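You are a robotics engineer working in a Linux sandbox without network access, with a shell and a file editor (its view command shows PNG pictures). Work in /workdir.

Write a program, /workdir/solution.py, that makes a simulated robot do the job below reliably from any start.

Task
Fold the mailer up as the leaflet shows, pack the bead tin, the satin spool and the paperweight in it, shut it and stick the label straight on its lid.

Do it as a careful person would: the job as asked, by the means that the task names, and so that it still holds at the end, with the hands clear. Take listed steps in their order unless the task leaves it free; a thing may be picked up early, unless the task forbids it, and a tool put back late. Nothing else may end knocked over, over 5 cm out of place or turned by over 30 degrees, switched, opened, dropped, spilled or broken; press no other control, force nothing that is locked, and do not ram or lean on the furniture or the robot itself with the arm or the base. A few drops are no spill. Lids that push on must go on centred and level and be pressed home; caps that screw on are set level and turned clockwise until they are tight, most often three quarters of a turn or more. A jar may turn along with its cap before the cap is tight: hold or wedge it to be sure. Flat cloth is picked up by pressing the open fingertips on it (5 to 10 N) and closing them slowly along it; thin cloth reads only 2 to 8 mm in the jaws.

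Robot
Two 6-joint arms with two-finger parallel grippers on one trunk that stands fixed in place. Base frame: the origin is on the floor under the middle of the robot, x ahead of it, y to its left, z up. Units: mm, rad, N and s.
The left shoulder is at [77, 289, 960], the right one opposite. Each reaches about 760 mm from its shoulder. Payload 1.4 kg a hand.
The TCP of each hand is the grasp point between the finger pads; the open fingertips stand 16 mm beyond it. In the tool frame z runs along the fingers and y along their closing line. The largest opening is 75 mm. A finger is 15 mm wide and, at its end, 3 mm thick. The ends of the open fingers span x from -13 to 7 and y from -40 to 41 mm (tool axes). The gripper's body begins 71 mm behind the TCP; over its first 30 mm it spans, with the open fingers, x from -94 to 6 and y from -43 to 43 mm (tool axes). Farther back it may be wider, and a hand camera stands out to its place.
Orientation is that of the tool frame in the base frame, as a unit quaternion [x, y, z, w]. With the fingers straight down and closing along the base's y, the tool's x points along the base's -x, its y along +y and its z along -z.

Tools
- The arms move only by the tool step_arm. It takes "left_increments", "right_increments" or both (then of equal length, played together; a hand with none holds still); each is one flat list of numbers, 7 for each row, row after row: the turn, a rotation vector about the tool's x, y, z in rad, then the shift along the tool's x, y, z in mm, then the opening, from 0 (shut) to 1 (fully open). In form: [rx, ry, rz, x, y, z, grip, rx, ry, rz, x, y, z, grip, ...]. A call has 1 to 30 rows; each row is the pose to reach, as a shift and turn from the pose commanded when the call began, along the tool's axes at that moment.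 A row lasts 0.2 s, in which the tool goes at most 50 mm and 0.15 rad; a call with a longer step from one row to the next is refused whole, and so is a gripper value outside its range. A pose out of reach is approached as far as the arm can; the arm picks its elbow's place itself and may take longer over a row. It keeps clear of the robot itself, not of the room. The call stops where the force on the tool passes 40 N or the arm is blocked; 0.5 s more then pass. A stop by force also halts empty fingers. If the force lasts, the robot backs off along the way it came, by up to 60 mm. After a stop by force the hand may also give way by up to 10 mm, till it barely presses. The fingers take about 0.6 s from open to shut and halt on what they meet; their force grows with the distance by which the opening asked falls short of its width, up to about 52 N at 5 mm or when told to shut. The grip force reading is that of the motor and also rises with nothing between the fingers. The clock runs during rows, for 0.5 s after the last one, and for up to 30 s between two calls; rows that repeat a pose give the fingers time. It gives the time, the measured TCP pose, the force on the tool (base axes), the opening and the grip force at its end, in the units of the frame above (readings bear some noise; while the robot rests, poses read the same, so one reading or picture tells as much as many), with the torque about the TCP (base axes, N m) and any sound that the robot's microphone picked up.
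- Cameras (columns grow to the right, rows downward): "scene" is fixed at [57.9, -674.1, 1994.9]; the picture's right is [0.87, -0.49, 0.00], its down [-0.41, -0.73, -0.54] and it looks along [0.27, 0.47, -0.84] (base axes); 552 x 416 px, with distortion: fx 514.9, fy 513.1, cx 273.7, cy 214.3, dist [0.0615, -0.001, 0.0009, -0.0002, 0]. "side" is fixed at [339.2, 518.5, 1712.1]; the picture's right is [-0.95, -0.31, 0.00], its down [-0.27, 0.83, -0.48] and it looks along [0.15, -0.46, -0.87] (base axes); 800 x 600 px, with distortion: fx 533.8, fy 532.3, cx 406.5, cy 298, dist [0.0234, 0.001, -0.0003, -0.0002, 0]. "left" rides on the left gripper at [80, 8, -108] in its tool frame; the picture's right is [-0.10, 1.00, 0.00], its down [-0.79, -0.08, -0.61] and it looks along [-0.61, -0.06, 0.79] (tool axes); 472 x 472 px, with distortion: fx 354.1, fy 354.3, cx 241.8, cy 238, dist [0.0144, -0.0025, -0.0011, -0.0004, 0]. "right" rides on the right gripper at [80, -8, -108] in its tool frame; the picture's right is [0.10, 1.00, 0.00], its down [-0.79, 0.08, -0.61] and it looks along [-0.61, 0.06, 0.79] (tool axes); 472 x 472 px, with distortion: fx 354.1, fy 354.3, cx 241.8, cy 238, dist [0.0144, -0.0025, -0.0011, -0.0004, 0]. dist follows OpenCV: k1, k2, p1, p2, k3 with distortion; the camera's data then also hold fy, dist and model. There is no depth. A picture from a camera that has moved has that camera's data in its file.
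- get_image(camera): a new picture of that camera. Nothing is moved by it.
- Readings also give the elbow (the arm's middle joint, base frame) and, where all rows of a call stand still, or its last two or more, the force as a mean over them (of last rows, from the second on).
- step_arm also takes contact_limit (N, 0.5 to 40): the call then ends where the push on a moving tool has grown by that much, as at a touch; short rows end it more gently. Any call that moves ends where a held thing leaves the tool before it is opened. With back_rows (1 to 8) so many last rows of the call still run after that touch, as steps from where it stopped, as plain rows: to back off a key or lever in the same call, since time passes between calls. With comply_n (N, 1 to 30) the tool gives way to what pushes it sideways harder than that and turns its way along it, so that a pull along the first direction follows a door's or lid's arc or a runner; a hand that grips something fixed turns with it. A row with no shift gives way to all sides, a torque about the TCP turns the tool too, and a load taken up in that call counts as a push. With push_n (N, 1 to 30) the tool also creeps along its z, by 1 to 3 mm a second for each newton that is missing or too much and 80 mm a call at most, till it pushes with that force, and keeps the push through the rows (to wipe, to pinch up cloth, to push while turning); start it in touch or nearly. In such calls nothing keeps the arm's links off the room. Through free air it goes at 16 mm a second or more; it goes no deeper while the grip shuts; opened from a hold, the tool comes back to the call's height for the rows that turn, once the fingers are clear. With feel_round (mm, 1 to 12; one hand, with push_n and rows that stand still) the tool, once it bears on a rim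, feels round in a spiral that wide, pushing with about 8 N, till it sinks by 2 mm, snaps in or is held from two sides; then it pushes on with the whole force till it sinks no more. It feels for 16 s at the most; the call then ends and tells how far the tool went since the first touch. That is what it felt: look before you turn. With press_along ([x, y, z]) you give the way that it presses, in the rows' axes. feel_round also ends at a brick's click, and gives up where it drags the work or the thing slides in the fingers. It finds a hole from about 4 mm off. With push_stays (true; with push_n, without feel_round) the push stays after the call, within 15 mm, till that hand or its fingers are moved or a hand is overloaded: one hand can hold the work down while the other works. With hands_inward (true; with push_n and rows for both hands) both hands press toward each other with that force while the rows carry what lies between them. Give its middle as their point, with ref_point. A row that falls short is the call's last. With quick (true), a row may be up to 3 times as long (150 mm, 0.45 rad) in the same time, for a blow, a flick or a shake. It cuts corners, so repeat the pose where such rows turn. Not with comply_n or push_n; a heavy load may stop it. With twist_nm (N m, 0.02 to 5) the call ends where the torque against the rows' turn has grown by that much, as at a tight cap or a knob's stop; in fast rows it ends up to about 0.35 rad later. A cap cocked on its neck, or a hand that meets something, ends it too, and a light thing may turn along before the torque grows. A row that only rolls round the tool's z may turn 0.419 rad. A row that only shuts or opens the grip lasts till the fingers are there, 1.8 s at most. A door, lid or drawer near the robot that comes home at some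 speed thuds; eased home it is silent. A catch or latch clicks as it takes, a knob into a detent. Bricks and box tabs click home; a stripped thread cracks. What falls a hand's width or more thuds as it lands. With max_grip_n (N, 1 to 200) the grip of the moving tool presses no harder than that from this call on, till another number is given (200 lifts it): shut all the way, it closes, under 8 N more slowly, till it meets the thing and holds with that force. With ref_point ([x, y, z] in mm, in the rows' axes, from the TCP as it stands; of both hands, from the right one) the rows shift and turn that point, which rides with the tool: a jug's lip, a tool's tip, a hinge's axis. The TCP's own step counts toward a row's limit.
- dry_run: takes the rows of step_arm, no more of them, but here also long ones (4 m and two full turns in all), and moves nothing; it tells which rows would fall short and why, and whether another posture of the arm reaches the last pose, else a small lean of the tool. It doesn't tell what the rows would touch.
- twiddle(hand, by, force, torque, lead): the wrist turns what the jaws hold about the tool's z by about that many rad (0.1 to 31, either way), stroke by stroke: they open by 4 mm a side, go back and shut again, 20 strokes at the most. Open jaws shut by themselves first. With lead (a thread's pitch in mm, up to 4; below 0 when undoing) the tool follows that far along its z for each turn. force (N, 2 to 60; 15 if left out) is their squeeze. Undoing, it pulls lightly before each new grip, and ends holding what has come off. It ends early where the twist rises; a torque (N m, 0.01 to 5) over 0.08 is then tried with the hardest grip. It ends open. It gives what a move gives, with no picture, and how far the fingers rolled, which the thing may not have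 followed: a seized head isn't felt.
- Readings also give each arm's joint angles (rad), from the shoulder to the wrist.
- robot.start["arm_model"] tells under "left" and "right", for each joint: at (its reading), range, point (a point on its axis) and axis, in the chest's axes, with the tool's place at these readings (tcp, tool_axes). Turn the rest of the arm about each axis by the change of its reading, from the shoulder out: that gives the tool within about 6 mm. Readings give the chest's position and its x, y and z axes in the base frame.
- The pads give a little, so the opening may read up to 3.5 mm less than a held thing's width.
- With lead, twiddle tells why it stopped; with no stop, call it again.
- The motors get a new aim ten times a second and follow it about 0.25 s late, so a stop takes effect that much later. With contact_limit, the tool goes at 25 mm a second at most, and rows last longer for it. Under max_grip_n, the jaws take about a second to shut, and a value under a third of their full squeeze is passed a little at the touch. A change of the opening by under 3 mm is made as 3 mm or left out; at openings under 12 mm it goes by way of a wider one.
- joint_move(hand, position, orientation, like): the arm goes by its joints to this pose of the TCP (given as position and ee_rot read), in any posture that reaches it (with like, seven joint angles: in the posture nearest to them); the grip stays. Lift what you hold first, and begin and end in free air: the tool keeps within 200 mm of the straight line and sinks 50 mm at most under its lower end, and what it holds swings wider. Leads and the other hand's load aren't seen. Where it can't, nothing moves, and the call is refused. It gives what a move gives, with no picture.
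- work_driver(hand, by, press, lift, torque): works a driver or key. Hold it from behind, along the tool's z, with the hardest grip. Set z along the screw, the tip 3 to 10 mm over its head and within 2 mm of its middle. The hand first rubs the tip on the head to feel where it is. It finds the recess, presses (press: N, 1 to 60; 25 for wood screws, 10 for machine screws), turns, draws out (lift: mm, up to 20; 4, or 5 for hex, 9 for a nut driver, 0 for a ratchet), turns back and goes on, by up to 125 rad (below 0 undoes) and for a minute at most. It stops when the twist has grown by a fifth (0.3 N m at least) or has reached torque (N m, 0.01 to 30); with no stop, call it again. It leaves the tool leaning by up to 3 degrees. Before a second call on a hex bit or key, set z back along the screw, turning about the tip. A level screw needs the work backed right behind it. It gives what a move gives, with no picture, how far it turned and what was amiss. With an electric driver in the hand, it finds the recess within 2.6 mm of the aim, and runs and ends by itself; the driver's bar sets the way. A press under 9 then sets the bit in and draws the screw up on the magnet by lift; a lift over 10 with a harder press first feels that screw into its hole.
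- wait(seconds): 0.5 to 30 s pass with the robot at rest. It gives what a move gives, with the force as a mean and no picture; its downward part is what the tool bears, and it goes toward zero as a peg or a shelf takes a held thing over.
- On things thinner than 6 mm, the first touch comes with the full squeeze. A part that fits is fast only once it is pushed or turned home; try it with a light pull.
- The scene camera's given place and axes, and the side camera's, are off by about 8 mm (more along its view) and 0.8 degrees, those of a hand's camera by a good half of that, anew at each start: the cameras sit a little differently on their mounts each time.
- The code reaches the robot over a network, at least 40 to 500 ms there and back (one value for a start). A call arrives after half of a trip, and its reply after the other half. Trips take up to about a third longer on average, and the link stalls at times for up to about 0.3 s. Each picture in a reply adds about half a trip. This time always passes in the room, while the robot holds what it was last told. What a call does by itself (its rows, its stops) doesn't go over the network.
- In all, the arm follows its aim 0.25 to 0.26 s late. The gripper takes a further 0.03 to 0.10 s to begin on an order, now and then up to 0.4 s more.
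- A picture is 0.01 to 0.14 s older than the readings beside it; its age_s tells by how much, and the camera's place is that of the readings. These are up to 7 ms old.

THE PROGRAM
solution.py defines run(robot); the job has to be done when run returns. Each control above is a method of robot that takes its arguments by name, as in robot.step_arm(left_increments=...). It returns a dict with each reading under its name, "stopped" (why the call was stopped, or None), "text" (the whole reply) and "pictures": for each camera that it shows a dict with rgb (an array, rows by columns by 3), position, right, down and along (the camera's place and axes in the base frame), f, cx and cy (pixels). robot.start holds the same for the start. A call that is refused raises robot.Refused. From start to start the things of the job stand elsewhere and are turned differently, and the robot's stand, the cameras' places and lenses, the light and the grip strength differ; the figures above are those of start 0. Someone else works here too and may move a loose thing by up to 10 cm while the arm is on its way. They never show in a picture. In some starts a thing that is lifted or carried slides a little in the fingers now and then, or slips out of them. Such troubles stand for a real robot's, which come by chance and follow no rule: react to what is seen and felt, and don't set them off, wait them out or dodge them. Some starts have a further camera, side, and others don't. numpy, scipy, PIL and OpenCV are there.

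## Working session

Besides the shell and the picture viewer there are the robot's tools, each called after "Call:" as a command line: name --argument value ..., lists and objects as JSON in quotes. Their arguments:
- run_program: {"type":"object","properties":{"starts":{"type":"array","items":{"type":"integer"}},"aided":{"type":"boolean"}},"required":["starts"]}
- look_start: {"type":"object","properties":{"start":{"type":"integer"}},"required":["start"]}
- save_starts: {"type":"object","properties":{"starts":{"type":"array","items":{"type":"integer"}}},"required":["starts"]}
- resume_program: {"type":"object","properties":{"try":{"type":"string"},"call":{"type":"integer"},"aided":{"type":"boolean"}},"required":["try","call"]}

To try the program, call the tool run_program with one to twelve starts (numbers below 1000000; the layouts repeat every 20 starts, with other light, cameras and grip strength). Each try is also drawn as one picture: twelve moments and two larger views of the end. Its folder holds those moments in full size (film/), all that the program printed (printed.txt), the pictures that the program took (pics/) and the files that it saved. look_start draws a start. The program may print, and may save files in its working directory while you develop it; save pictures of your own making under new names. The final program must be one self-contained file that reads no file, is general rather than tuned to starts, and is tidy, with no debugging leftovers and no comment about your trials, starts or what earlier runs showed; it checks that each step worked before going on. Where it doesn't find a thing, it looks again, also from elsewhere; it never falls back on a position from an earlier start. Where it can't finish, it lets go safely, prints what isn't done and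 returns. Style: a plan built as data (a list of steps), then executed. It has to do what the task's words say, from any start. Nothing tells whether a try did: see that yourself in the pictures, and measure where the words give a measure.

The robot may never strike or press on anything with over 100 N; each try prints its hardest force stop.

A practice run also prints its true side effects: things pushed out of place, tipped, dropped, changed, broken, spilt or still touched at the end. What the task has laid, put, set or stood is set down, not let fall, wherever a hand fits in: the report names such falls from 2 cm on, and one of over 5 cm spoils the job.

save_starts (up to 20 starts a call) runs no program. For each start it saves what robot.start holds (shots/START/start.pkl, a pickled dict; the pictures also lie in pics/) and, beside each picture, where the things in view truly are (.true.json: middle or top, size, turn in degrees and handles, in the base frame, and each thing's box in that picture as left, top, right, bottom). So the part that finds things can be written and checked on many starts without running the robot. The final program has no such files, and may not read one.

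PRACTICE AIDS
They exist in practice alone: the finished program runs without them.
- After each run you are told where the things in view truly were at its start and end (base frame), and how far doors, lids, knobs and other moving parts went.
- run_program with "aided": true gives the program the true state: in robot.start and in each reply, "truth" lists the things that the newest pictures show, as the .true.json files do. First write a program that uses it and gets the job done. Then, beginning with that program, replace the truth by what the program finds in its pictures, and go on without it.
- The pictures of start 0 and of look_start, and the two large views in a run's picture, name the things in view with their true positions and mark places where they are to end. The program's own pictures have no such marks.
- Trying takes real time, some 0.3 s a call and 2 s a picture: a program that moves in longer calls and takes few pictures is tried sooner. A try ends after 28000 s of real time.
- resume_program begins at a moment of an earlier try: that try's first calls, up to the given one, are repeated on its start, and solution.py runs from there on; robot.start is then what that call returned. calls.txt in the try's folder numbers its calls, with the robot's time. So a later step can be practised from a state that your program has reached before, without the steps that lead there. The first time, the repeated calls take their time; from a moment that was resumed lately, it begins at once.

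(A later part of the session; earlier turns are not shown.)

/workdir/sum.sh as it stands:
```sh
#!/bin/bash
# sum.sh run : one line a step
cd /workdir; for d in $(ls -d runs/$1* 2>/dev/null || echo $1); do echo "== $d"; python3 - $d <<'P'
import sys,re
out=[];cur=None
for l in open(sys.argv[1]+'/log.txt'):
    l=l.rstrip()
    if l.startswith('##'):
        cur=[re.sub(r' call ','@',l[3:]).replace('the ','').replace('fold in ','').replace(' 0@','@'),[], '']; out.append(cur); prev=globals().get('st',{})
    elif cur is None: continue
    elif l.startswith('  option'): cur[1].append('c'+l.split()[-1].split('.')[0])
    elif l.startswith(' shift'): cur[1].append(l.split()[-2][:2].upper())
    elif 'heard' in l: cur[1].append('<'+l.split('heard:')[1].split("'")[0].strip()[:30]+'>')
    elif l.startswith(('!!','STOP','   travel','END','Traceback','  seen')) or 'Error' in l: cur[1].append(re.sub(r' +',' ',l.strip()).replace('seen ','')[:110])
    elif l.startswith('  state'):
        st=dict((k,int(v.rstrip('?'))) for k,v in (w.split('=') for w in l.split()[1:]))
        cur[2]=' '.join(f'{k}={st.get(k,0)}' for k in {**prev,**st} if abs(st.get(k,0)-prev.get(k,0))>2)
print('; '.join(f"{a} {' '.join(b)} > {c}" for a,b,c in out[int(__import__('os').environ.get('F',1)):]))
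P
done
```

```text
truly, parts that move: mailer left outer wall turns from 90 (shut) to 0 (open) degrees: -0 at the start, -0.1 to 1.2 on the way, 0 at the end; mailer left wall top turns from 90 (shut) to 0 (open) degrees: 0 at the start, -0.7 to 0.6 on the way, -0.2 at the end; mailer left front ear turns from 90 (shut) to 0 (open) degrees: -0 at the start, -37.5 to 155.5 on the way, 90 at the end; mailer left back ear turns from 90 (shut) to 0 (open) degrees: 0 at the start, -42.2 to 150 on the way, 89.3 at the end; mailer front wall turns from 90 (shut) to 0 (open) degrees: 0 at the start, -0.5 to 150.6 on the way, 82.7 at the end; mailer back wall turns from 90 (shut) to 0 (open) degrees: -0 at the start, -0 to 151.7 on the way, 75.9 at the end; mailer left inner wall turns from 90 (shut) to 0 (open) degrees: 0 at the start, 0 to 0.7 on the way, 0.1 at the end; mailer left lid wing turns from 90 (shut) to 0 (open) degrees: 0 at the start, 0 to 0 on the way, -0 at the end
crease the right side: the card's edge keeps slipping off the finger
crease the right side: the card's edge keeps slipping off the finger
crease the right side: the card's edge keeps slipping off the finger
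crease the right side: the card's edge keeps slipping off the finger
crease the right side: the card's edge keeps slipping off the finger
crease the right side: the card's edge keeps slipping off the finger
crease the right side: the card's edge keeps slipping off the finger
STOP could not crease the right side

start 75: the program ran to its end; ended at 2819 s after 1012 calls; force stops 0; side effects: none; picture: runs/102_start75/film.png
truly, at the start (base frame, mm): mailer middle [443.0, -50.0, 741.0], turned -108.0 degrees; bead tin middle [427.0, -348.0, 758.0], turned -90.0 degrees; mailer inside top [446.0, -51.0, 743.0], turned -108.0 degrees; satin spool middle [339.0, -340.0, 758.0], turned -90.0 degrees; paperweight middle [515.0, -343.0, 758.0], turned -84.0 degrees; label middle [435.0, 321.0, 815.0], turned -85.0 degrees; mailer front wall middle [362.0, -23.0, 741.0], turned to 0.0 degrees (shut 90.0, open 0.0); mailer right inner wall middle [384.0, -229.0, 741.0], turned to 0.0 degrees (shut 90.0, open 0.0); mailer left front ear middle [397.0, 80.0, 741.0], turned to -0.0 degrees (shut 90.0, open 0.0); mailer right wall top middle [394.0, -197.0, 741.0], turned to 0.0 degrees (shut 90.0, open 0.0); mailer right front ear middle [329.0, -127.0, 741.0], turned to -0.0 degrees (shut 90.0, open 0.0); mailer right outer wall middle [405.0, -164.0, 741.0], turned to -0.0 degrees (shut 90.0, open 0.0); order picking board middle [427.0, -343.0, 744.0], turned -90.0 degrees; mailer right back ear middle [489.0, -179.0, 741.0], turned to 0.0 degrees (shut 90.0, open 0.0); mailer left outer wall middle [480.0, 64.0, 741.0], turned to -0.0 degrees (shut 90.0, open 0.0); mailer left wall top middle [491.0, 97.0, 741.0], turned to 0.0 degrees (shut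 90.0, open 0.0)
truly, at the end (base frame, mm): label middle [401.0, 102.0, 804.0], turned -119.0 degrees; mailer right wall top middle [364.0, 27.0, 805.0], turned to 89.0 degrees (shut 90.0, open 0.0); mailer left wall top middle [442.0, 178.0, 805.0], turned to 89.4 degrees (shut 90.0, open 0.0); mailer left front ear middle [415.0, 192.0, 772.0], turned to 89.5 degrees (shut 90.0, open 0.0); mailer right outer wall middle [362.0, 24.0, 773.0], turned to 89.6 degrees (shut 90.0, open 0.0); mailer right lid wing middle [369.0, 34.0, 779.0], turned to 91.7 degrees (shut 90.0, open 0.0); mailer right inner wall middle [366.0, 30.0, 774.0], turned to 90.4 degrees (shut 90.0, open 0.0); mailer front wall middle [355.0, 127.0, 773.0], turned to 89.3 degrees (shut 90.0, open 0.0); mailer tuck flap middle [358.0, 126.0, 772.0], turned to 89.6 degrees (shut 90.0, open 0.0); mailer lid middle [403.0, 102.0, 802.0], turned to 91.1 degrees (shut 90.0, open 0.0); mailer left lid wing middle [438.0, 168.0, 779.0], turned to 95.5 degrees (shut 90.0, open 0.0); label feeder middle [473.0, 325.0, 777.0], turned -85.0 degrees; mailer left outer wall middle [443.0, 181.0, 773.0], turned to 89.6 degrees (shut 90.0, open 0.0); mailer left inner wall middle [440.0, 175.0, 774.0], turned to 90.0 degrees (shut 90.0, open 0.0); mailer back wall middle [450.0, 78.0, 773.0], turned to 91.1 degrees (shut 90.0, open 0.0); order picking board middle [427.0, -343.0, 744.0], turned -90.0 degrees
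truly, parts that move: mailer front wall turns from 90 (shut) to 0 (open) degrees: 0 at the start, 0 to 148.7 on the way, 89.3 at the end; mailer right inner wall turns from 90 (shut) to 0 (open) degrees: 0 at the start, -0.2 to 106.3 on the way, 90.4 at the end; mailer left front ear turns from 90 (shut) to 0 (open) degrees: -0 at the start, -29.2 to 155.2 on the way, 89.5 at the end; mailer right wall top turns from 90 (shut) to 0 (open) degrees: 0 at the start, -0.7 to 99.3 on the way, 89 at the end; mailer right front ear turns from 90 (shut) to 0 (open) degrees: -0 at the start, -28.6 to 161 on the way, 89.5 at the end; mailer right outer wall turns from 90 (shut) to 0 (open) degrees: -0 at the start, -3.5 to 90.4 on the way, 89.6 at the end; mailer right back ear turns from 90 (shut) to 0 (open) degrees: 0 at the start, -34.8 to 148.4 on the way, 89.5 at the end; mailer left outer wall turns from 90 (shut) to 0 (open) degrees: -0 at the start, -0 to 90.4 on the way, 89.6 at the end
END 34 tries 2815.6

start 76: the program ran to its end; ended at 3615 s after 1226 calls; force stops 0; side effects: none; picture: runs/102_start76/film.png
truly, at the start (base frame, mm): mailer middle [310.0, 34.0, 741.0], turned -64.0 degrees; bead tin middle [328.0, -307.0, 758.0], turned -86.0 degrees; mailer inside top [313.0, 36.0, 743.0], turned -64.0 degrees; satin spool middle [240.0, -304.0, 758.0], turned -86.0 degrees; paperweight middle [416.0, -296.0, 758.0], turned -80.0 degrees; label middle [353.0, 316.0, 815.0], turned -67.0 degrees; mailer left outer wall middle [258.0, 142.0, 741.0], turned to -0.0 degrees (shut 90.0, open 0.0); mailer right front ear middle [281.0, -100.0, 741.0], turned to -0.0 degrees (shut 90.0, open 0.0); mailer front wall middle [233.0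, -3.0, 741.0], turned to 0.0 degrees (shut 90.0, open 0.0); mailer left front ear middle [187.0, 96.0, 741.0], turned to -0.0 degrees (shut 90.0, open 0.0); mailer left wall top middle [243.0, 174.0, 741.0], turned to 0.0 degrees (shut 90.0, open 0.0); mailer right wall top middle [377.0, -106.0, 741.0], turned to 0.0 degrees (shut 90.0, open 0.0); mailer right inner wall middle [391.0, -137.0, 741.0], turned to 0.0 degrees (shut 90.0, open 0.0); mailer back wall middle [387.0, 71.0, 741.0], turned to -0.0 degrees (shut 90.0, open 0.0); mailer right outer wall middle [361.0, -74.0, 741.0], turned to -0.0 degrees (shut 90.0, open 0.0); mailer left back ear middle [339.0, 168.0, 741.0], turned to 0.0 degrees (shut 90.0, open 0.0)
truly, at the end (base frame, mm): label middle [381.0, 97.0, 804.0], turned -116.0 degrees; label feeder middle [388.0, 331.0, 777.0], turned -67.0 degrees; mailer left wall top middle [419.0, 172.0, 805.0], turned to 90.1 degrees (shut 90.0, open 0.0); mailer right wall top middle [345.0, 19.0, 805.0], turned to 88.5 degrees (shut 90.0, open 0.0); mailer left front ear middle [392.0, 186.0, 772.0], turned to 89.5 degrees (shut 90.0, open 0.0); mailer front wall middle [333.0, 120.0, 773.0], turned to 89.2 degrees (shut 90.0, open 0.0); mailer tuck flap middle [336.0, 118.0, 772.0], turned to 88.3 degrees (shut 90.0, open 0.0); mailer lid middle [382.0, 96.0, 802.0], turned to 91.3 degrees (shut 90.0, open 0.0); mailer left lid wing middle [416.0, 162.0, 779.0], turned to 97.3 degrees (shut 90.0, open 0.0); mailer left outer wall middle [421.0, 175.0, 773.0], turned to 89.6 degrees (shut 90.0, open 0.0); mailer left inner wall middle [418.0, 169.0, 774.0], turned to 89.3 degrees (shut 90.0, open 0.0); mailer right outer wall middle [343.0, 16.0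, 773.0], turned to 89.6 degrees (shut 90.0, open 0.0); mailer right lid wing middle [351.0, 29.0, 779.0], turned to 97.9 degrees (shut 90.0, open 0.0); mailer right inner wall middle [346.0, 23.0, 774.0], turned to 90.9 degrees (shut 90.0, open 0.0); order picking board middle [328.0, -302.0, 744.0], turned -86.0 degrees; mailer back wall middle [430.0, 72.0, 773.0], turned to 91.2 degrees (shut 90.0, open 0.0)
truly, parts that move: mailer left outer wall turns from 90 (shut) to 0 (open) degrees: -0 at the start, -6.4 to 90.4 on the way, 89.6 at the end; mailer right front ear turns from 90 (shut) to 0 (open) degrees: -0 at the start, -27.8 to 149.9 on the way, 89.5 at the end; mailer front wall turns from 90 (shut) to 0 (open) degrees: 0 at the start, 0 to 148.1 on the way, 89.2 at the end; mailer left front ear turns from 90 (shut) to 0 (open) degrees: -0 at the start, -27.8 to 150.6 on the way, 89.5 at the end; mailer left wall top turns from 90 (shut) to 0 (open) degrees: 0 at the start, -0.6 to 99.3 on the way, 90.1 at the end; mailer right wall top turns from 90 (shut) to 0 (open) degrees: 0 at the start, -0.8 to 98.7 on the way, 88.5 at the end; mailer right inner wall turns from 90 (shut) to 0 (open) degrees: 0 at the start, -1.5 to 110.9 on the way, 90.9 at the end; mailer back wall turns from 90 (shut) to 0 (open) degrees: -0 at the start, -0 to 141 on the way, 91.2 at the end
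crease the right side: the card's edge keeps slipping off the finger
END 44 tries 3611.7

start 77: the program ran to its end; ended at 2632 s after 948 calls; force stops 0; side effects: none; picture: runs/102_start77/film.png
truly, at the start (base frame, mm): mailer middle [321.0, 126.0, 741.0], turned -75.0 degrees; bead tin middle [302.0, -227.0, 758.0], turned -106.0 degrees; mailer inside top [325.0, 127.0, 743.0], turned -75.0 degrees; satin spool middle [220.0, -194.0, 758.0], turned -106.0 degrees; paperweight middle [388.0, -246.0, 758.0], turned -100.0 degrees; label middle [349.0, 403.0, 815.0], turned -56.0 degrees; mailer front wall middle [239.0, 104.0, 741.0], turned to 0.0 degrees (shut 90.0, open 0.0); order picking board middle [304.0, -222.0, 744.0], turned -106.0 degrees; mailer right inner wall middle [369.0, -57.0, 741.0], turned to 0.0 degrees (shut 90.0, open 0.0); mailer back wall middle [404.0, 147.0, 741.0], turned to -0.0 degrees (shut 90.0, open 0.0); mailer left outer wall middle [291.0, 242.0, 741.0], turned to -0.0 degrees (shut 90.0, open 0.0); mailer right wall top middle [360.0, -24.0, 741.0], turned to 0.0 degrees (shut 90.0, open 0.0); mailer left front ear middle [212.0, 209.0, 741.0], turned to -0.0 degrees (shut 90.0, open 0.0); mailer right outer wall middle [352.0, 9.0, 741.0], turned to -0.0 degrees (shut 90.0, open 0.0); mailer right front ear middle [267.0, -1.0, 741.0], turned to -0.0 degrees (shut 90.0, open 0.0); mailer left back ear middle [375.0, 252.0, 741.0], turned to 0.0 degrees (shut 90.0, open 0.0)
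truly, at the end (base frame, mm): mailer middle [348.0, 53.0, 741.0], turned -126.0 degrees; bead tin middle [302.0, -227.0, 758.0], turned -106.0 degrees; mailer inside top [352.0, 51.0, 743.0], turned -126.0 degrees; satin spool middle [220.0, -194.0, 758.0], turned -106.0 degrees; paperweight middle [365.0, 80.0, 752.0], turned -36.0 degrees; label middle [349.0, 403.0, 815.0], turned -56.0 degrees; mailer right lid wing middle [334.0, -60.0, 857.0], turned to -0.3 degrees (shut 90.0, open 0.0); mailer tuck flap middle [394.0, 20.0, 937.0], turned to 0.4 degrees (shut 90.0, open 0.0); mailer right wall top middle [298.0, -16.0, 805.0], turned to 88.8 degrees (shut 90.0, open 0.0); mailer lid middle [393.0, 21.0, 857.0], turned to -0.2 degrees (shut 90.0, open 0.0); mailer left wall top middle [399.0, 122.0, 805.0], turned to 89.9 degrees (shut 90.0, open 0.0); mailer left lid wing middle [452.0, 102.0, 857.0], turned to -0.7 degrees (shut 90.0, open 0.0); mailer right outer wall middle [296.0, -18.0, 773.0], turned to 89.6 degrees (shut 90.0, open 0.0); mailer right inner wall middle [301.0, -12.0, 774.0], turned to 90.5 degrees (shut 90.0, open 0.0); mailer left front ear middle [374.0, 140.0, 772.0], turned to 89.5 degrees (shut 90.0, open 0.0); order picking board middle [304.0, -222.0, 744.0], turned -106.0 degrees
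truly, parts that move: mailer front wall turns from 90 (shut) to 0 (open) degrees: 0 at the start, 0 to 146.5 on the way, 89.4 at the end; mailer right inner wall turns from 90 (shut) to 0 (open) degrees: 0 at the start, -1.5 to 109.8 on the way, 90.5 at the end; mailer back wall turns from 90 (shut) to 0 (open) degrees: -0 at the start, -0 to 152.2 on the way, 89.5 at the end; mailer left outer wall turns from 90 (shut) to 0 (open) degrees: -0 at the start, -1.1 to 90.4 on the way, 89.6 at the end; mailer right wall top turns from 90 (shut) to 0 (open) degrees: 0 at the start, -0.4 to 99.3 on the way, 88.8 at the end; mailer left front ear turns from 90 (shut) to 0 (open) degrees: -0 at the start, -23.5 to 154.2 on the way, 89.5 at the end; mailer right outer wall turns from 90 (shut) to 0 (open) degrees: -0 at the start, -3.3 to 90.4 on the way, 89.6 at the end; mailer right front ear turns from 90 (shut) to 0 (open) degrees: -0 at the start, -24.1 to 149.2 on the way, 89.5 at the end
pack the satin spool: the arm stopped short: out of reach
pack the satin spool: the arm stopped short: out of reach
pack the satin spool: the arm stopped short: out of reach
pack the satin spool: the arm stopped short: out of reach
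pack the satin spool: the arm stopped short: out of reach
STOP could not pack the satin spool

start 78: the program ran to its end; ended at 2404 s after 928 calls; force stops 0; side effects: none; picture: runs/102_start78/film.png
truly, at the start (base frame, mm): mailer middle [426.0, 60.0, 741.0], turned -111.0 degrees; bead tin middle [430.0, -294.0, 758.0], turned -87.0 degrees; mailer inside top [430.0, 58.0, 743.0], turned -111.0 degrees; satin spool middle [341.0, -289.0, 758.0], turned -87.0 degrees; paperweight middle [517.0, -285.0, 758.0], turned -81.0 degrees; label middle [396.0, 394.0, 815.0], turned -114.0 degrees; mailer front wall middle [347.0, 91.0, 741.0], turned to 0.0 degrees (shut 90.0, open 0.0); mailer left front ear middle [387.0, 192.0, 741.0], turned to -0.0 degrees (shut 90.0, open 0.0); mailer right front ear middle [308.0, -11.0, 741.0], turned to -0.0 degrees (shut 90.0, open 0.0); mailer left outer wall middle [469.0, 172.0, 741.0], turned to -0.0 degrees (shut 90.0, open 0.0); mailer right outer wall middle [383.0, -52.0, 741.0], turned to -0.0 degrees (shut 90.0, open 0.0); mailer left wall top middle [482.0, 204.0, 741.0], turned to 0.0 degrees (shut 90.0, open 0.0); mailer right wall top middle [370.0, -85.0, 741.0], turned to 0.0 degrees (shut 90.0, open 0.0); mailer back wall middle [506.0, 29.0, 741.0], turned to -0.0 degrees (shut 90.0, open 0.0); mailer left inner wall middle [494.0, 236.0, 741.0], turned to 0.0 degrees (shut 90.0, open 0.0); mailer right inner wall middle [358.0, -117.0, 741.0], turned to 0.0 degrees (shut 90.0, open 0.0)
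truly, at the end (base frame, mm): label middle [387.0, 90.0, 804.0], turned -116.0 degrees; mailer left wall top middle [419.0, 169.0, 805.0], turned to 89.6 degrees (shut 90.0, open 0.0); mailer right wall top middle [344.0, 16.0, 805.0], turned to 89.4 degrees (shut 90.0, open 0.0); mailer left front ear middle [391.0, 182.0, 772.0], turned to 89.5 degrees (shut 90.0, open 0.0); mailer front wall middle [332.0, 116.0, 773.0], turned to 89.3 degrees (shut 90.0, open 0.0); mailer tuck flap middle [335.0, 115.0, 772.0], turned to 89.2 degrees (shut 90.0, open 0.0); mailer lid middle [382.0, 92.0, 802.0], turned to 91.3 degrees (shut 90.0, open 0.0); mailer left lid wing middle [415.0, 159.0, 779.0], turned to 95.7 degrees (shut 90.0, open 0.0); mailer left outer wall middle [420.0, 172.0, 773.0], turned to 89.6 degrees (shut 90.0, open 0.0); mailer left inner wall middle [417.0, 165.0, 774.0], turned to 89.7 degrees (shut 90.0, open 0.0); label feeder middle [431.0, 379.0, 777.0], turned -114.0 degrees; mailer right outer wall middle [342.0, 13.0, 773.0], turned to 89.6 degrees (shut 90.0, open 0.0); mailer right lid wing middle [348.0, 22.0, 779.0], turned to 89.0 degrees (shut 90.0, open 0.0); mailer right inner wall middle [345.0, 19.0, 774.0], turned to 90.0 degrees (shut 90.0, open 0.0); mailer back wall middle [429.0, 69.0, 773.0], turned to 91.1 degrees (shut 90.0, open 0.0); order picking board middle [429.0, -289.0, 744.0], turned -87.0 degrees
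truly, parts that move: mailer front wall turns from 90 (shut) to 0 (open) degrees: 0 at the start, 0 to 146.5 on the way, 89.3 at the end; mailer left front ear turns from 90 (shut) to 0 (open) degrees: -0 at the start, -24.1 to 155.7 on the way, 89.5 at the end; mailer right front ear turns from 90 (shut) to 0 (open) degrees: -0 at the start, -22 to 159.3 on the way, 89.5 at the end; mailer left outer wall turns from 90 (shut) to 0 (open) degrees: -0 at the start, -0.1 to 90.4 on the way, 89.6 at the end; mailer right outer wall turns from 90 (shut) to 0 (open) degrees: -0 at the start, -3.6 to 90.4 on the way, 89.6 at the end; mailer left wall top turns from 90 (shut) to 0 (open) degrees: 0 at the start, -0.7 to 99.4 on the way, 89.6 at the end; mailer right wall top turns from 90 (shut) to 0 (open) degrees: 0 at the start, -0.7 to 99.2 on the way, 89.4 at the end; mailer back wall turns from 90 (shut) to 0 (open) degrees: -0 at the start, -0 to 150.1 on the way, 91.1 at the end
END 33 tries 2402.7

start 79: the program ran to its end; ended at 2981 s after 1148 calls; force stops 0; side effects: none; picture: runs/102_start79/film.png
truly, at the start (base frame, mm): mailer middle [303.0, 193.0, 741.0], turned -57.0 degrees; bead tin middle [375.0, -124.0, 758.0], turned -83.0 degrees; mailer inside top [307.0, 195.0, 743.0], turned -57.0 degrees; satin spool middle [287.0, -126.0, 758.0], turned -83.0 degrees; paperweight middle [462.0, -109.0, 758.0], turned -77.0 degrees; label middle [299.0, 531.0, 815.0], turned -95.0 degrees; mailer left outer wall middle [238.0, 293.0, 741.0], turned to -0.0 degrees (shut 90.0, open 0.0); mailer left back ear middle [314.0, 330.0, 741.0], turned to 0.0 degrees (shut 90.0, open 0.0); mailer back wall middle [375.0, 240.0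, 741.0], turned to -0.0 degrees (shut 90.0, open 0.0); mailer left wall top middle [219.0, 322.0, 741.0], turned to 0.0 degrees (shut 90.0, open 0.0); mailer left front ear middle [173.0, 238.0, 741.0], turned to -0.0 degrees (shut 90.0, open 0.0); mailer left inner wall middle [200.0, 351.0, 741.0], turned to 0.0 degrees (shut 90.0, open 0.0); mailer front wall middle [232.0, 146.0, 741.0], turned to 0.0 degrees (shut 90.0, open 0.0); mailer left lid wing middle [390.0, 369.0, 741.0], turned to 0.0 degrees (shut 90.0, open 0.0); mailer lid middle [445.0, 286.0, 741.0], turned to -0.0 degrees (shut 90.0, open 0.0); mailer right back ear middle [433.0, 148.0, 741.0], turned to 0.0 degrees (shut 90.0, open 0.0)
truly, at the end (base frame, mm): mailer middle [388.0, 171.0, 741.0], turned -98.0 degrees; bead tin middle [419.0, 188.0, 763.0], turned -72.0 degrees; satin spool middle [382.0, 143.0, 752.0], turned -61.0 degrees; paperweight middle [385.0, 205.0, 752.0], turned -11.0 degrees; label middle [299.0, 532.0, 815.0], turned -95.0 degrees; mailer tuck flap middle [334.0, 180.0, 858.0], turned to 62.3 degrees (shut 90.0, open 0.0); mailer left lid wing middle [396.0, 246.0, 819.0], turned to 94.2 degrees (shut 90.0, open 0.0); mailer left wall top middle [401.0, 256.0, 805.0], turned to 89.9 degrees (shut 90.0, open 0.0); mailer lid middle [400.0, 170.0, 837.0], turned to 50.6 degrees (shut 90.0, open 0.0); mailer right lid wing middle [374.0, 98.0, 819.0], turned to 95.3 degrees (shut 90.0, open 0.0); mailer right wall top middle [376.0, 87.0, 805.0], turned to 89.0 degrees (shut 90.0, open 0.0); mailer left outer wall middle [401.0, 259.0, 773.0], turned to 89.6 degrees (shut 90.0, open 0.0); mailer front wall middle [335.0, 179.0, 773.0], turned to 90.8 degrees (shut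 90.0, open 0.0); label feeder middle [337.0, 528.0, 777.0], turned -95.0 degrees; mailer right outer wall middle [375.0, 84.0, 773.0], turned to 89.6 degrees (shut 90.0, open 0.0); order picking board middle [375.0, -119.0, 744.0], turned -83.0 degrees
truly, parts that move: mailer left outer wall turns from 90 (shut) to 0 (open) degrees: -0 at the start, -8.1 to 90.4 on the way, 89.6 at the end; mailer left back ear turns from 90 (shut) to 0 (open) degrees: 0 at the start, -23.3 to 148.4 on the way, 89.5 at the end; mailer back wall turns from 90 (shut) to 0 (open) degrees: -0 at the start, -0 to 152.4 on the way, 91.2 at the end; mailer left wall top turns from 90 (shut) to 0 (open) degrees: 0 at the start, -0.5 to 99.6 on the way, 89.9 at the end; mailer left front ear turns from 90 (shut) to 0 (open) degrees: -0 at the start, -36.4 to 151.4 on the way, 89.5 at the end; mailer left inner wall turns from 90 (shut) to 0 (open) degrees: 0 at the start, -1.1 to 105.3 on the way, 89.5 at the end; mailer front wall turns from 90 (shut) to 0 (open) degrees: 0 at the start, 0 to 150 on the way, 90.8 at the end; mailer left lid wing turns from 90 (shut) to 0 (open) degrees: 0 at the start, -5.3 to 172 on the way, 94.2 at the end
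swing the lid down: the card does not give way
fold the left wing: the hands have no room for it
fold the left wing: the hands have no room for it
fold the left wing: the hands have no room for it
fold the left wing: the hands have no room for it
STOP could not fold the left wing

start 80: the program ran to its end; ended at 2421 s after 988 calls; force stops 0; side effects: none; picture: runs/102_start80/film.png
truly, at the start (base frame, mm): mailer middle [403.0, 73.0, 741.0], turned -71.0 degrees; bead tin middle [478.0, -280.0, 758.0], turned -98.0 degrees; mailer inside top [407.0, 75.0, 743.0], turned -71.0 degrees; satin spool middle [392.0, -260.0, 758.0], turned -98.0 degrees; paperweight middle [565.0, -287.0, 758.0], turned -92.0 degrees; label middle [434.0, 377.0, 815.0], turned -93.0 degrees; mailer front wall middle [322.0, 46.0, 741.0], turned to 0.0 degrees (shut 90.0, open 0.0); mailer left front ear middle [289.0, 150.0, 741.0], turned to -0.0 degrees (shut 90.0, open 0.0); mailer right front ear middle [358.0, -56.0, 741.0], turned to -0.0 degrees (shut 90.0, open 0.0); mailer left outer wall middle [365.0, 187.0, 741.0], turned to -0.0 degrees (shut 90.0, open 0.0); mailer left wall top middle [354.0, 220.0, 741.0], turned to 0.0 degrees (shut 90.0, open 0.0); mailer left inner wall middle [343.0, 253.0, 741.0], turned to 0.0 degrees (shut 90.0, open 0.0); mailer right outer wall middle [441.0, -40.0, 741.0], turned to -0.0 degrees (shut 90.0, open 0.0); mailer back wall middle [484.0, 101.0, 741.0], turned to -0.0 degrees (shut 90.0, open 0.0); mailer left back ear middle [448.0, 203.0, 741.0], turned to 0.0 degrees (shut 90.0, open 0.0); mailer right wall top middle [452.0, -73.0, 741.0], turned to 0.0 degrees (shut 90.0, open 0.0)
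truly, at the end (base frame, mm): label middle [385.0, 100.0, 804.0], turned -116.0 degrees; mailer right wall top middle [341.0, 28.0, 805.0], turned to 88.2 degrees (shut 90.0, open 0.0); mailer left wall top middle [414.0, 182.0, 805.0], turned to 89.7 degrees (shut 90.0, open 0.0); mailer left front ear middle [387.0, 195.0, 772.0], turned to 89.5 degrees (shut 90.0, open 0.0); mailer right outer wall middle [339.0, 25.0, 773.0], turned to 89.6 degrees (shut 90.0, open 0.0); mailer right lid wing middle [346.0, 37.0, 779.0], turned to 94.8 degrees (shut 90.0, open 0.0); mailer right inner wall middle [342.0, 31.0, 774.0], turned to 91.1 degrees (shut 90.0, open 0.0); mailer left lid wing middle [411.0, 172.0, 779.0], turned to 95.5 degrees (shut 90.0, open 0.0); mailer front wall middle [328.0, 128.0, 773.0], turned to 89.4 degrees (shut 90.0, open 0.0); mailer left outer wall middle [416.0, 185.0, 773.0], turned to 89.6 degrees (shut 90.0, open 0.0); mailer tuck flap middle [331.0, 127.0, 772.0], turned to 88.1 degrees (shut 90.0, open 0.0); mailer left inner wall middle [412.0, 178.0, 774.0], turned to 89.6 degrees (shut 90.0, open 0.0); mailer lid middle [378.0, 105.0, 802.0], turned to 91.5 degrees (shut 90.0, open 0.0); label feeder middle [471.0, 376.0, 777.0], turned -94.0 degrees; mailer back wall middle [426.0, 82.0, 773.0], turned to 91.1 degrees (shut 90.0, open 0.0); order picking board middle [478.0, -275.0, 744.0], turned -98.0 degrees
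truly, parts that move: mailer front wall turns from 90 (shut) to 0 (open) degrees: 0 at the start, -0.2 to 146.4 on the way, 89.4 at the end; mailer left front ear turns from 90 (shut) to 0 (open) degrees: -0 at the start, -24.8 to 155 on the way, 89.5 at the end; mailer right front ear turns from 90 (shut) to 0 (open) degrees: -0 at the start, -23.1 to 155.7 on the way, 89.5 at the end; mailer left outer wall turns from 90 (shut) to 0 (open) degrees: -0 at the start, -0.1 to 90.4 on the way, 89.6 at the end; mailer left wall top turns from 90 (shut) to 0 (open) degrees: 0 at the start, -0.7 to 99.5 on the way, 89.7 at the end; mailer left inner wall turns from 90 (shut) to 0 (open) degrees: 0 at the start, -1.5 to 107.3 on the way, 89.6 at the end; mailer right outer wall turns from 90 (shut) to 0 (open) degrees: -0 at the start, -4.4 to 90.4 on the way, 89.6 at the end; mailer back wall turns from 90 (shut) to 0 (open) degrees: -0 at the start, -0 to 149.5 on the way, 91.1 at the end
END 33 tries 2420.6

start 81: the program ran to its end; ended at 2185 s after 752 calls; force stops 0; side effects: none; picture: runs/102_start81/film.png
truly, at the start (base frame, mm): mailer middle [327.0, 89.0, 741.0], turned -99.0 degrees; bead tin middle [379.0, -203.0, 758.0], turned -76.0 degrees; mailer inside top [331.0, 89.0, 743.0], turned -99.0 degrees; satin spool middle [291.0, -215.0, 758.0], turned -76.0 degrees; paperweight middle [463.0, -178.0, 758.0], turned -70.0 degrees; label middle [277.0, 418.0, 815.0], turned -96.0 degrees; mailer right inner wall middle [298.0, -98.0, 741.0], turned to 0.0 degrees (shut 90.0, open 0.0); mailer right wall top middle [304.0, -64.0, 741.0], turned to 0.0 degrees (shut 90.0, open 0.0); order picking board middle [378.0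, -198.0, 744.0], turned -76.0 degrees; mailer right outer wall middle [309.0, -29.0, 741.0], turned to -0.0 degrees (shut 90.0, open 0.0); mailer right back ear middle [394.0, -31.0, 741.0], turned to 0.0 degrees (shut 90.0, open 0.0); mailer left front ear middle [260.0, 210.0, 741.0], turned to -0.0 degrees (shut 90.0, open 0.0); mailer left outer wall middle [345.0, 208.0, 741.0], turned to -0.0 degrees (shut 90.0, open 0.0); mailer front wall middle [242.0, 102.0, 741.0], turned to 0.0 degrees (shut 90.0, open 0.0); mailer right front ear middle [227.0, -6.0, 741.0], turned to -0.0 degrees (shut 90.0, open 0.0); mailer left wall top middle [350.0, 243.0, 741.0], turned to 0.0 degrees (shut 90.0, open 0.0)
truly, at the end (base frame, mm): mailer middle [432.0, 133.0, 742.0], turned -100.0 degrees; bead tin middle [379.0, -203.0, 758.0], turned -76.0 degrees; mailer inside top [435.0, 132.0, 743.0], turned -100.0 degrees; satin spool middle [291.0, -215.0, 758.0], turned -76.0 degrees; paperweight middle [463.0, -178.0, 758.0], turned -70.0 degrees; label middle [277.0, 418.0, 815.0], turned -96.0 degrees; label feeder middle [314.0, 414.0, 777.0], turned -96.0 degrees; mailer right lid wing middle [476.0, 23.0, 857.0], turned to -0.0 degrees (shut 90.0, open 0.0); mailer tuck flap middle [500.0, 120.0, 936.0], turned to 0.4 degrees (shut 90.0, open 0.0); mailer left front ear middle [412.0, 224.0, 775.0], turned to 87.1 degrees (shut 90.0, open 0.0); mailer left lid wing middle [512.0, 220.0, 857.0], turned to -0.0 degrees (shut 90.0, open 0.0); mailer front wall middle [373.0, 144.0, 772.0], turned to 80.2 degrees (shut 90.0, open 0.0); mailer right front ear middle [381.0, 54.0, 775.0], turned to 86.8 degrees (shut 90.0, open 0.0); mailer lid middle [494.0, 122.0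, 857.0], turned to 0.3 degrees (shut 90.0, open 0.0); mailer right inner wall middle [398.0, -53.0, 742.0], turned to 0.1 degrees (shut 90.0, open 0.0); mailer left back ear middle [479.0, 212.0, 774.0], turned to 86.9 degrees (shut 90.0, open 0.0)
truly, parts that move: mailer right inner wall turns from 90 (shut) to 0 (open) degrees: 0 at the start, -0.5 to 1.3 on the way, 0.1 at the end; mailer right wall top turns from 90 (shut) to 0 (open) degrees: 0 at the start, -0.3 to 1.3 on the way, -0.1 at the end; mailer right outer wall turns from 90 (shut) to 0 (open) degrees: -0 at the start, -4.5 to 0.7 on the way, 0 at the end; mailer right back ear turns from 90 (shut) to 0 (open) degrees: 0 at the start, -60.4 to 150.2 on the way, 87.1 at the end; mailer left front ear turns from 90 (shut) to 0 (open) degrees: -0 at the start, -25.4 to 150.6 on the way, 87.1 at the end; mailer left outer wall turns from 90 (shut) to 0 (open) degrees: -0 at the start, -0.1 to 1.2 on the way, 0 at the end; mailer front wall turns from 90 (shut) to 0 (open) degrees: 0 at the start, 0 to 147.2 on the way, 80.2 at the end; mailer right front ear turns from 90 (shut) to 0 (open) degrees: -0 at the start, -25.8 to 150 on the way, 86.8 at the end
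crease the right side: the card's edge keeps slipping off the finger
crease the right side: the card's edge keeps slipping off the finger
crease the right side: the card's edge keeps slipping off the finger
crease the right side: the card's edge keeps slipping off the finger
crease the right side: the card's edge keeps slipping off the finger
crease the right side: the card's edge keeps slipping off the finger
crease the right side: the card's edge keeps slipping off the finger
crease the right side: the card's edge keeps slipping off the finger
STOP could not crease the right side

start 82: the program ran to its end; ended at 1673 s after 621 calls; force stops 0; side effects: none; picture: runs/102_start82/film.png
truly, at the start (base frame, mm): mailer middle [299.0, 158.0, 741.0], turned -79.0 degrees; bead tin middle [390.0, -183.0, 758.0], turned 67.0 degrees; mailer inside top [303.0, 159.0, 743.0], turned -79.0 degrees; satin spool middle [468.0, -225.0, 758.0], turned 67.0 degrees; paperweight middle [307.0, -154.0, 758.0], turned 73.0 degrees; label middle [341.0, 496.0, 815.0], turned -86.0 degrees; mailer back wall middle [383.0, 174.0, 741.0], turned to -0.0 degrees (shut 90.0, open 0.0); mailer left back ear middle [361.0, 280.0, 741.0], turned to 0.0 degrees (shut 90.0, open 0.0); mailer left outer wall middle [277.0, 276.0, 741.0], turned to -0.0 degrees (shut 90.0, open 0.0); mailer lid middle [465.0, 189.0, 741.0], turned to -0.0 degrees (shut 90.0, open 0.0); mailer left wall top middle [270.0, 310.0, 741.0], turned to 0.0 degrees (shut 90.0, open 0.0); mailer left lid wing middle [447.0, 288.0, 741.0], turned to 0.0 degrees (shut 90.0, open 0.0); mailer front wall middle [215.0, 142.0, 741.0], turned to 0.0 degrees (shut 90.0, open 0.0); mailer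 right back ear middle [401.0, 67.0, 741.0], turned to 0.0 degrees (shut 90.0, open 0.0); mailer left front ear middle [196.0, 249.0, 741.0], turned to -0.0 degrees (shut 90.0, open 0.0); mailer right outer wall middle [321.0, 40.0, 741.0], turned to -0.0 degrees (shut 90.0, open 0.0)
truly, at the end (base frame, mm): mailer middle [404.0, 179.0, 741.0], turned -86.0 degrees; bead tin middle [390.0, -183.0, 758.0], turned 67.0 degrees; mailer inside top [408.0, 179.0, 743.0], turned -86.0 degrees; satin spool middle [468.0, -225.0, 758.0], turned 67.0 degrees; paperweight middle [307.0, -154.0, 758.0], turned 73.0 degrees; label middle [341.0, 496.0, 815.0], turned -86.0 degrees; mailer left lid wing middle [481.0, 285.0, 853.0], turned to -0.0 degrees (shut 90.0, open 0.0); mailer left front ear middle [363.0, 262.0, 775.0], turned to 88.0 degrees (shut 90.0, open 0.0); label feeder middle [379.0, 498.0, 777.0], turned -86.0 degrees; mailer left inner wall middle [392.0, 368.0, 742.0], turned to -0.1 degrees (shut 90.0, open 0.0); mailer left wall top middle [394.0, 334.0, 742.0], turned to 0.4 degrees (shut 90.0, open 0.0); mailer tuck flap middle [507.0, 186.0, 931.0], turned to 0.2 degrees (shut 90.0, open 0.0); mailer left back ear middle [437.0, 268.0, 777.0], turned to 85.7 degrees (shut 90.0, open 0.0); mailer left outer wall middle [396.0, 299.0, 742.0], turned to 0.0 degrees (shut 90.0, open 0.0); mailer right lid wing middle [494.0, 85.0, 853.0], turned to -1.0 degrees (shut 90.0, open 0.0); mailer right front ear middle [374.0, 92.0, 775.0], turned to 89.1 degrees (shut 90.0, open 0.0)
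truly, parts that move: mailer back wall turns from 90 (shut) to 0 (open) degrees: -0 at the start, -0 to 148.7 on the way, 75.4 at the end; mailer left back ear turns from 90 (shut) to 0 (open) degrees: 0 at the start, -15.2 to 148.1 on the way, 85.7 at the end; mailer left outer wall turns from 90 (shut) to 0 (open) degrees: -0 at the start, -0.1 to 1.3 on the way, 0 at the end; mailer lid turns from 90 (shut) to 0 (open) degrees: -0 at the start, -5.8 to 11.9 on the way, -0.1 at the end; mailer left wall top turns from 90 (shut) to 0 (open) degrees: 0 at the start, -0.7 to 0.7 on the way, 0.4 at the end; mailer left lid wing turns from 90 (shut) to 0 (open) degrees: 0 at the start, -0.1 to 0 on the way, -0 at the end; mailer front wall turns from 90 (shut) to 0 (open) degrees: 0 at the start, 0 to 147.9 on the way, 80.3 at the end; mailer right back ear turns from 90 (shut) to 0 (open) degrees: 0 at the start, -30.6 to 149.9 on the way, 86.5 at the end
crease the right side: the card's edge keeps slipping off the finger
STOP could not crease the right side

start 83: the program ran to its end; ended at 1569 s after 531 calls; force stops 2, the hardest at 48 N; side effects: none; picture: runs/102_start83/film.png
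truly, at the start (base frame, mm): mailer middle [370.0, 125.0, 741.0], turned -89.0 degrees; bead tin middle [383.0, -231.0, 758.0], turned -75.0 degrees; mailer inside top [374.0, 125.0, 743.0], turned -89.0 degrees; satin spool middle [295.0, -245.0, 758.0], turned -75.0 degrees; paperweight middle [466.0, -203.0, 758.0], turned -69.0 degrees; label middle [397.0, 457.0, 815.0], turned -113.0 degrees; mailer left outer wall middle [368.0, 245.0, 741.0], turned to -0.0 degrees (shut 90.0, open 0.0); mailer right inner wall middle [373.0, -64.0, 741.0], turned to 0.0 degrees (shut 90.0, open 0.0); mailer front wall middle [285.0, 124.0, 741.0], turned to 0.0 degrees (shut 90.0, open 0.0); mailer left front ear middle [284.0, 233.0, 741.0], turned to -0.0 degrees (shut 90.0, open 0.0); mailer right wall top middle [373.0, -30.0, 741.0], turned to 0.0 degrees (shut 90.0, open 0.0); mailer left wall top middle [368.0, 280.0, 741.0], turned to 0.0 degrees (shut 90.0, open 0.0); mailer back wall middle [456.0, 127.0, 741.0], turned to -0.0 degrees (shut 90.0, open 0.0); mailer left back ear middle [453.0, 235.0, 741.0], turned to 0.0 degrees (shut 90.0, open 0.0); mailer right front ear middle [288.0, 15.0, 741.0], turned to -0.0 degrees (shut 90.0, open 0.0); mailer right outer wall middle [372.0, 5.0, 741.0], turned to -0.0 degrees (shut 90.0, open 0.0)
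truly, at the end (base frame, mm): mailer middle [355.0, 141.0, 741.0], turned -128.0 degrees; bead tin middle [383.0, -231.0, 758.0], turned -75.0 degrees; mailer inside top [359.0, 139.0, 743.0], turned -128.0 degrees; satin spool middle [295.0, -245.0, 758.0], turned -75.0 degrees; paperweight middle [466.0, -203.0, 758.0], turned -69.0 degrees; label middle [397.0, 457.0, 815.0], turned -113.0 degrees; mailer right lid wing middle [347.0, 20.0, 856.0], turned to -0.2 degrees (shut 90.0, open 0.0); mailer tuck flap middle [417.0, 93.0, 936.0], turned to 0.4 degrees (shut 90.0, open 0.0); mailer left front ear middle [377.0, 263.0, 771.0], turned to -5.2 degrees (shut 90.0, open 0.0); mailer front wall middle [311.0, 176.0, 773.0], turned to 85.8 degrees (shut 90.0, open 0.0); mailer lid middle [409.0, 99.0, 856.0], turned to 0.1 degrees (shut 90.0, open 0.0); mailer left lid wing middle [471.0, 178.0, 856.0], turned to -0.0 degrees (shut 90.0, open 0.0); mailer right back ear middle [341.0, 16.0, 770.0], turned to -20.1 degrees (shut 90.0, open 0.0); label feeder middle [432.0, 442.0, 777.0], turned -113.0 degrees; mailer right inner wall middle [239.0, -8.0, 742.0], turned to 0.1 degrees (shut 90.0, open 0.0); mailer right front ear middle [239.0, 95.0, 771.0], turned to -16.4 degrees (shut 90.0, open 0.0)
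truly, parts that move: mailer left outer wall turns from 90 (shut) to 0 (open) degrees: -0 at the start, -0.2 to 1.2 on the way, 0 at the end; mailer right inner wall turns from 90 (shut) to 0 (open) degrees: 0 at the start, -0.2 to 1.3 on the way, 0.1 at the end; mailer front wall turns from 90 (shut) to 0 (open) degrees: 0 at the start, 0 to 149.8 on the way, 85.8 at the end; mailer left front ear turns from 90 (shut) to 0 (open) degrees: -0 at the start, -34.5 to 59.2 on the way, -5.2 at the end; mailer right wall top turns from 90 (shut) to 0 (open) degrees: 0 at the start, -0.5 to 1.3 on the way, -0.1 at the end; mailer left wall top turns from 90 (shut) to 0 (open) degrees: 0 at the start, -0.9 to 0.3 on the way, -0 at the end; mailer back wall turns from 90 (shut) to 0 (open) degrees: -0 at the start, -0 to 153.7 on the way, 82.9 at the end; mailer left back ear turns from 90 (shut) to 0 (open) degrees: 0 at the start, -26.1 to 0 on the way, -25.8 at the end
raise the front wall: the arm stopped short: stopped in row 9 (left hand): the force on the tool passed its limit at 48 N (the readings are from after the stop); the commanded pose is now the measured one
raise the front wall: the arm stopped short: stopped in row 9 (left hand): the force on the tool passed its limit at 43 N (the readings are from after the stop); the commanded pose is now the measured one
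STOP could not start the right back ear
```

```bash
cd /workdir && cat lg.sh && for s in 72 74 81 82; do F=11 ./sum.sh 102_start$s | cut -c1-1800; done
```

```text
#!/bin/bash
# lg.sh rundir pattern [lines] : the log of one step
cd /workdir; d=$(ls -d runs/$1* | head -1); awk -v p="$2" '/^##/{on=($0~p)} on' $d/log.txt | grep -vE "call [0-9]+ \[.stops so far[^]]*\] None" | sed -E "s/np.float64//g; s/([0-9]\.[0-9])[0-9]{4,}/\1/g; s/,74[0-9] (-?[0-9]+) t0/ \1/; s/ op0.0//; s/\[ +/[/g; s/  +/ /g" | grep -vE "${X:-^ (look|lag|slide)}" | cut -c1-${W:-190} | head -${3:-40}
== runs/102_start72
right front ear@378 c5 > fw=80 Rfe=88; left front ear@401 c3 > Lfe=86; crease right side@423 c6 > ; crease right side 1@438 c5 > ; crease right side 2@453 c5 DR !! crease the right side the card's edge keeps slipping off the finger > fw=84; crease right side 3@497 c5 !! crease the right side the card's edge keeps slipping off the finger > ; crease right side 4@526 c5 > ; crease right side 5@542 c5 !! crease the right side the card's edge keeps slipping off the finger > ; crease right side 6@571 c1 DR > ; crease right side 7@601 c3 STOP could not crease the right side > 
== runs/102_start74
left back ear 1@350 c0 > Lbe=89; right front ear@370 c8 > fw=82 Rfe=88; left front ear@395 c2 > Lfe=88; crease right side@417 c2 !! crease the right side the card's edge keeps slipping off the finger > ; crease right side 1@447 c2 !! crease the right side the card's edge keeps slipping off the finger > ; crease right side 2@476 c2 !! crease the right side the card's edge keeps slipping off the finger > ; crease right side 3@505 c2 !! crease the right side the card's edge keeps slipping off the finger > ; crease right side 4@534 c2 !! crease the right side the card's edge keeps slipping off the finger >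 ; crease right side 5@563 c2 !! crease the right side the card's edge keeps slipping off the finger > ; crease right side 6@593 c2 SL > ; crease right side 7@637 c1 !! crease the right side the card's edge keeps slipping off the finger STOP could not crease the right side > 
== runs/102_start81
right front ear@416 c3 > fw=81 Rfe=86; left front ear@438 c6 > Lfe=85; crease right side@460 c5 !! crease the right side the card's edge keeps slipping off the finger > ; crease right side 1@490 c5 !! crease the right side the card's edge keeps slipping off the finger > ; crease right side 2@519 c5 SL !! crease the right side the card's edge keeps slipping off the finger > ; crease right side 3@568 c5 !! crease the right side the card's edge keeps slipping off the finger > ; crease right side 4@597 c5 !! crease the right side the card's edge keeps slipping off the finger > ; crease right side 5@627 c5 !! crease the right side the card's edge keeps slipping off the finger > ; crease right side 6@656 c11 SL !! crease the right side the card's edge keeps slipping off the finger > Lwt=-3; crease right side 7@705 c13 c5 SL !! crease the right side the card's edge keeps slipping off the finger STOP could not crease the right side > Lwt=0
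== runs/102_start82
right front ear@389 c3 > fw=82 Rfe=87; left front ear@413 c2 > fw=79 Lfe=86; crease right side@437 c4 > ; crease right side 1@452 c4 > ; crease right side 2@471 c3 SL > ; crease right side 3@507 c3 > ; crease right side 4@525 c3 > bw=74; crease right side 5@540 c2 !! crease the right side the card's edge keeps slipping off the finger > ; crease right side 6@569 c2 SL > ; crease right side 7@606 c3 STOP could not crease the right side > 
```

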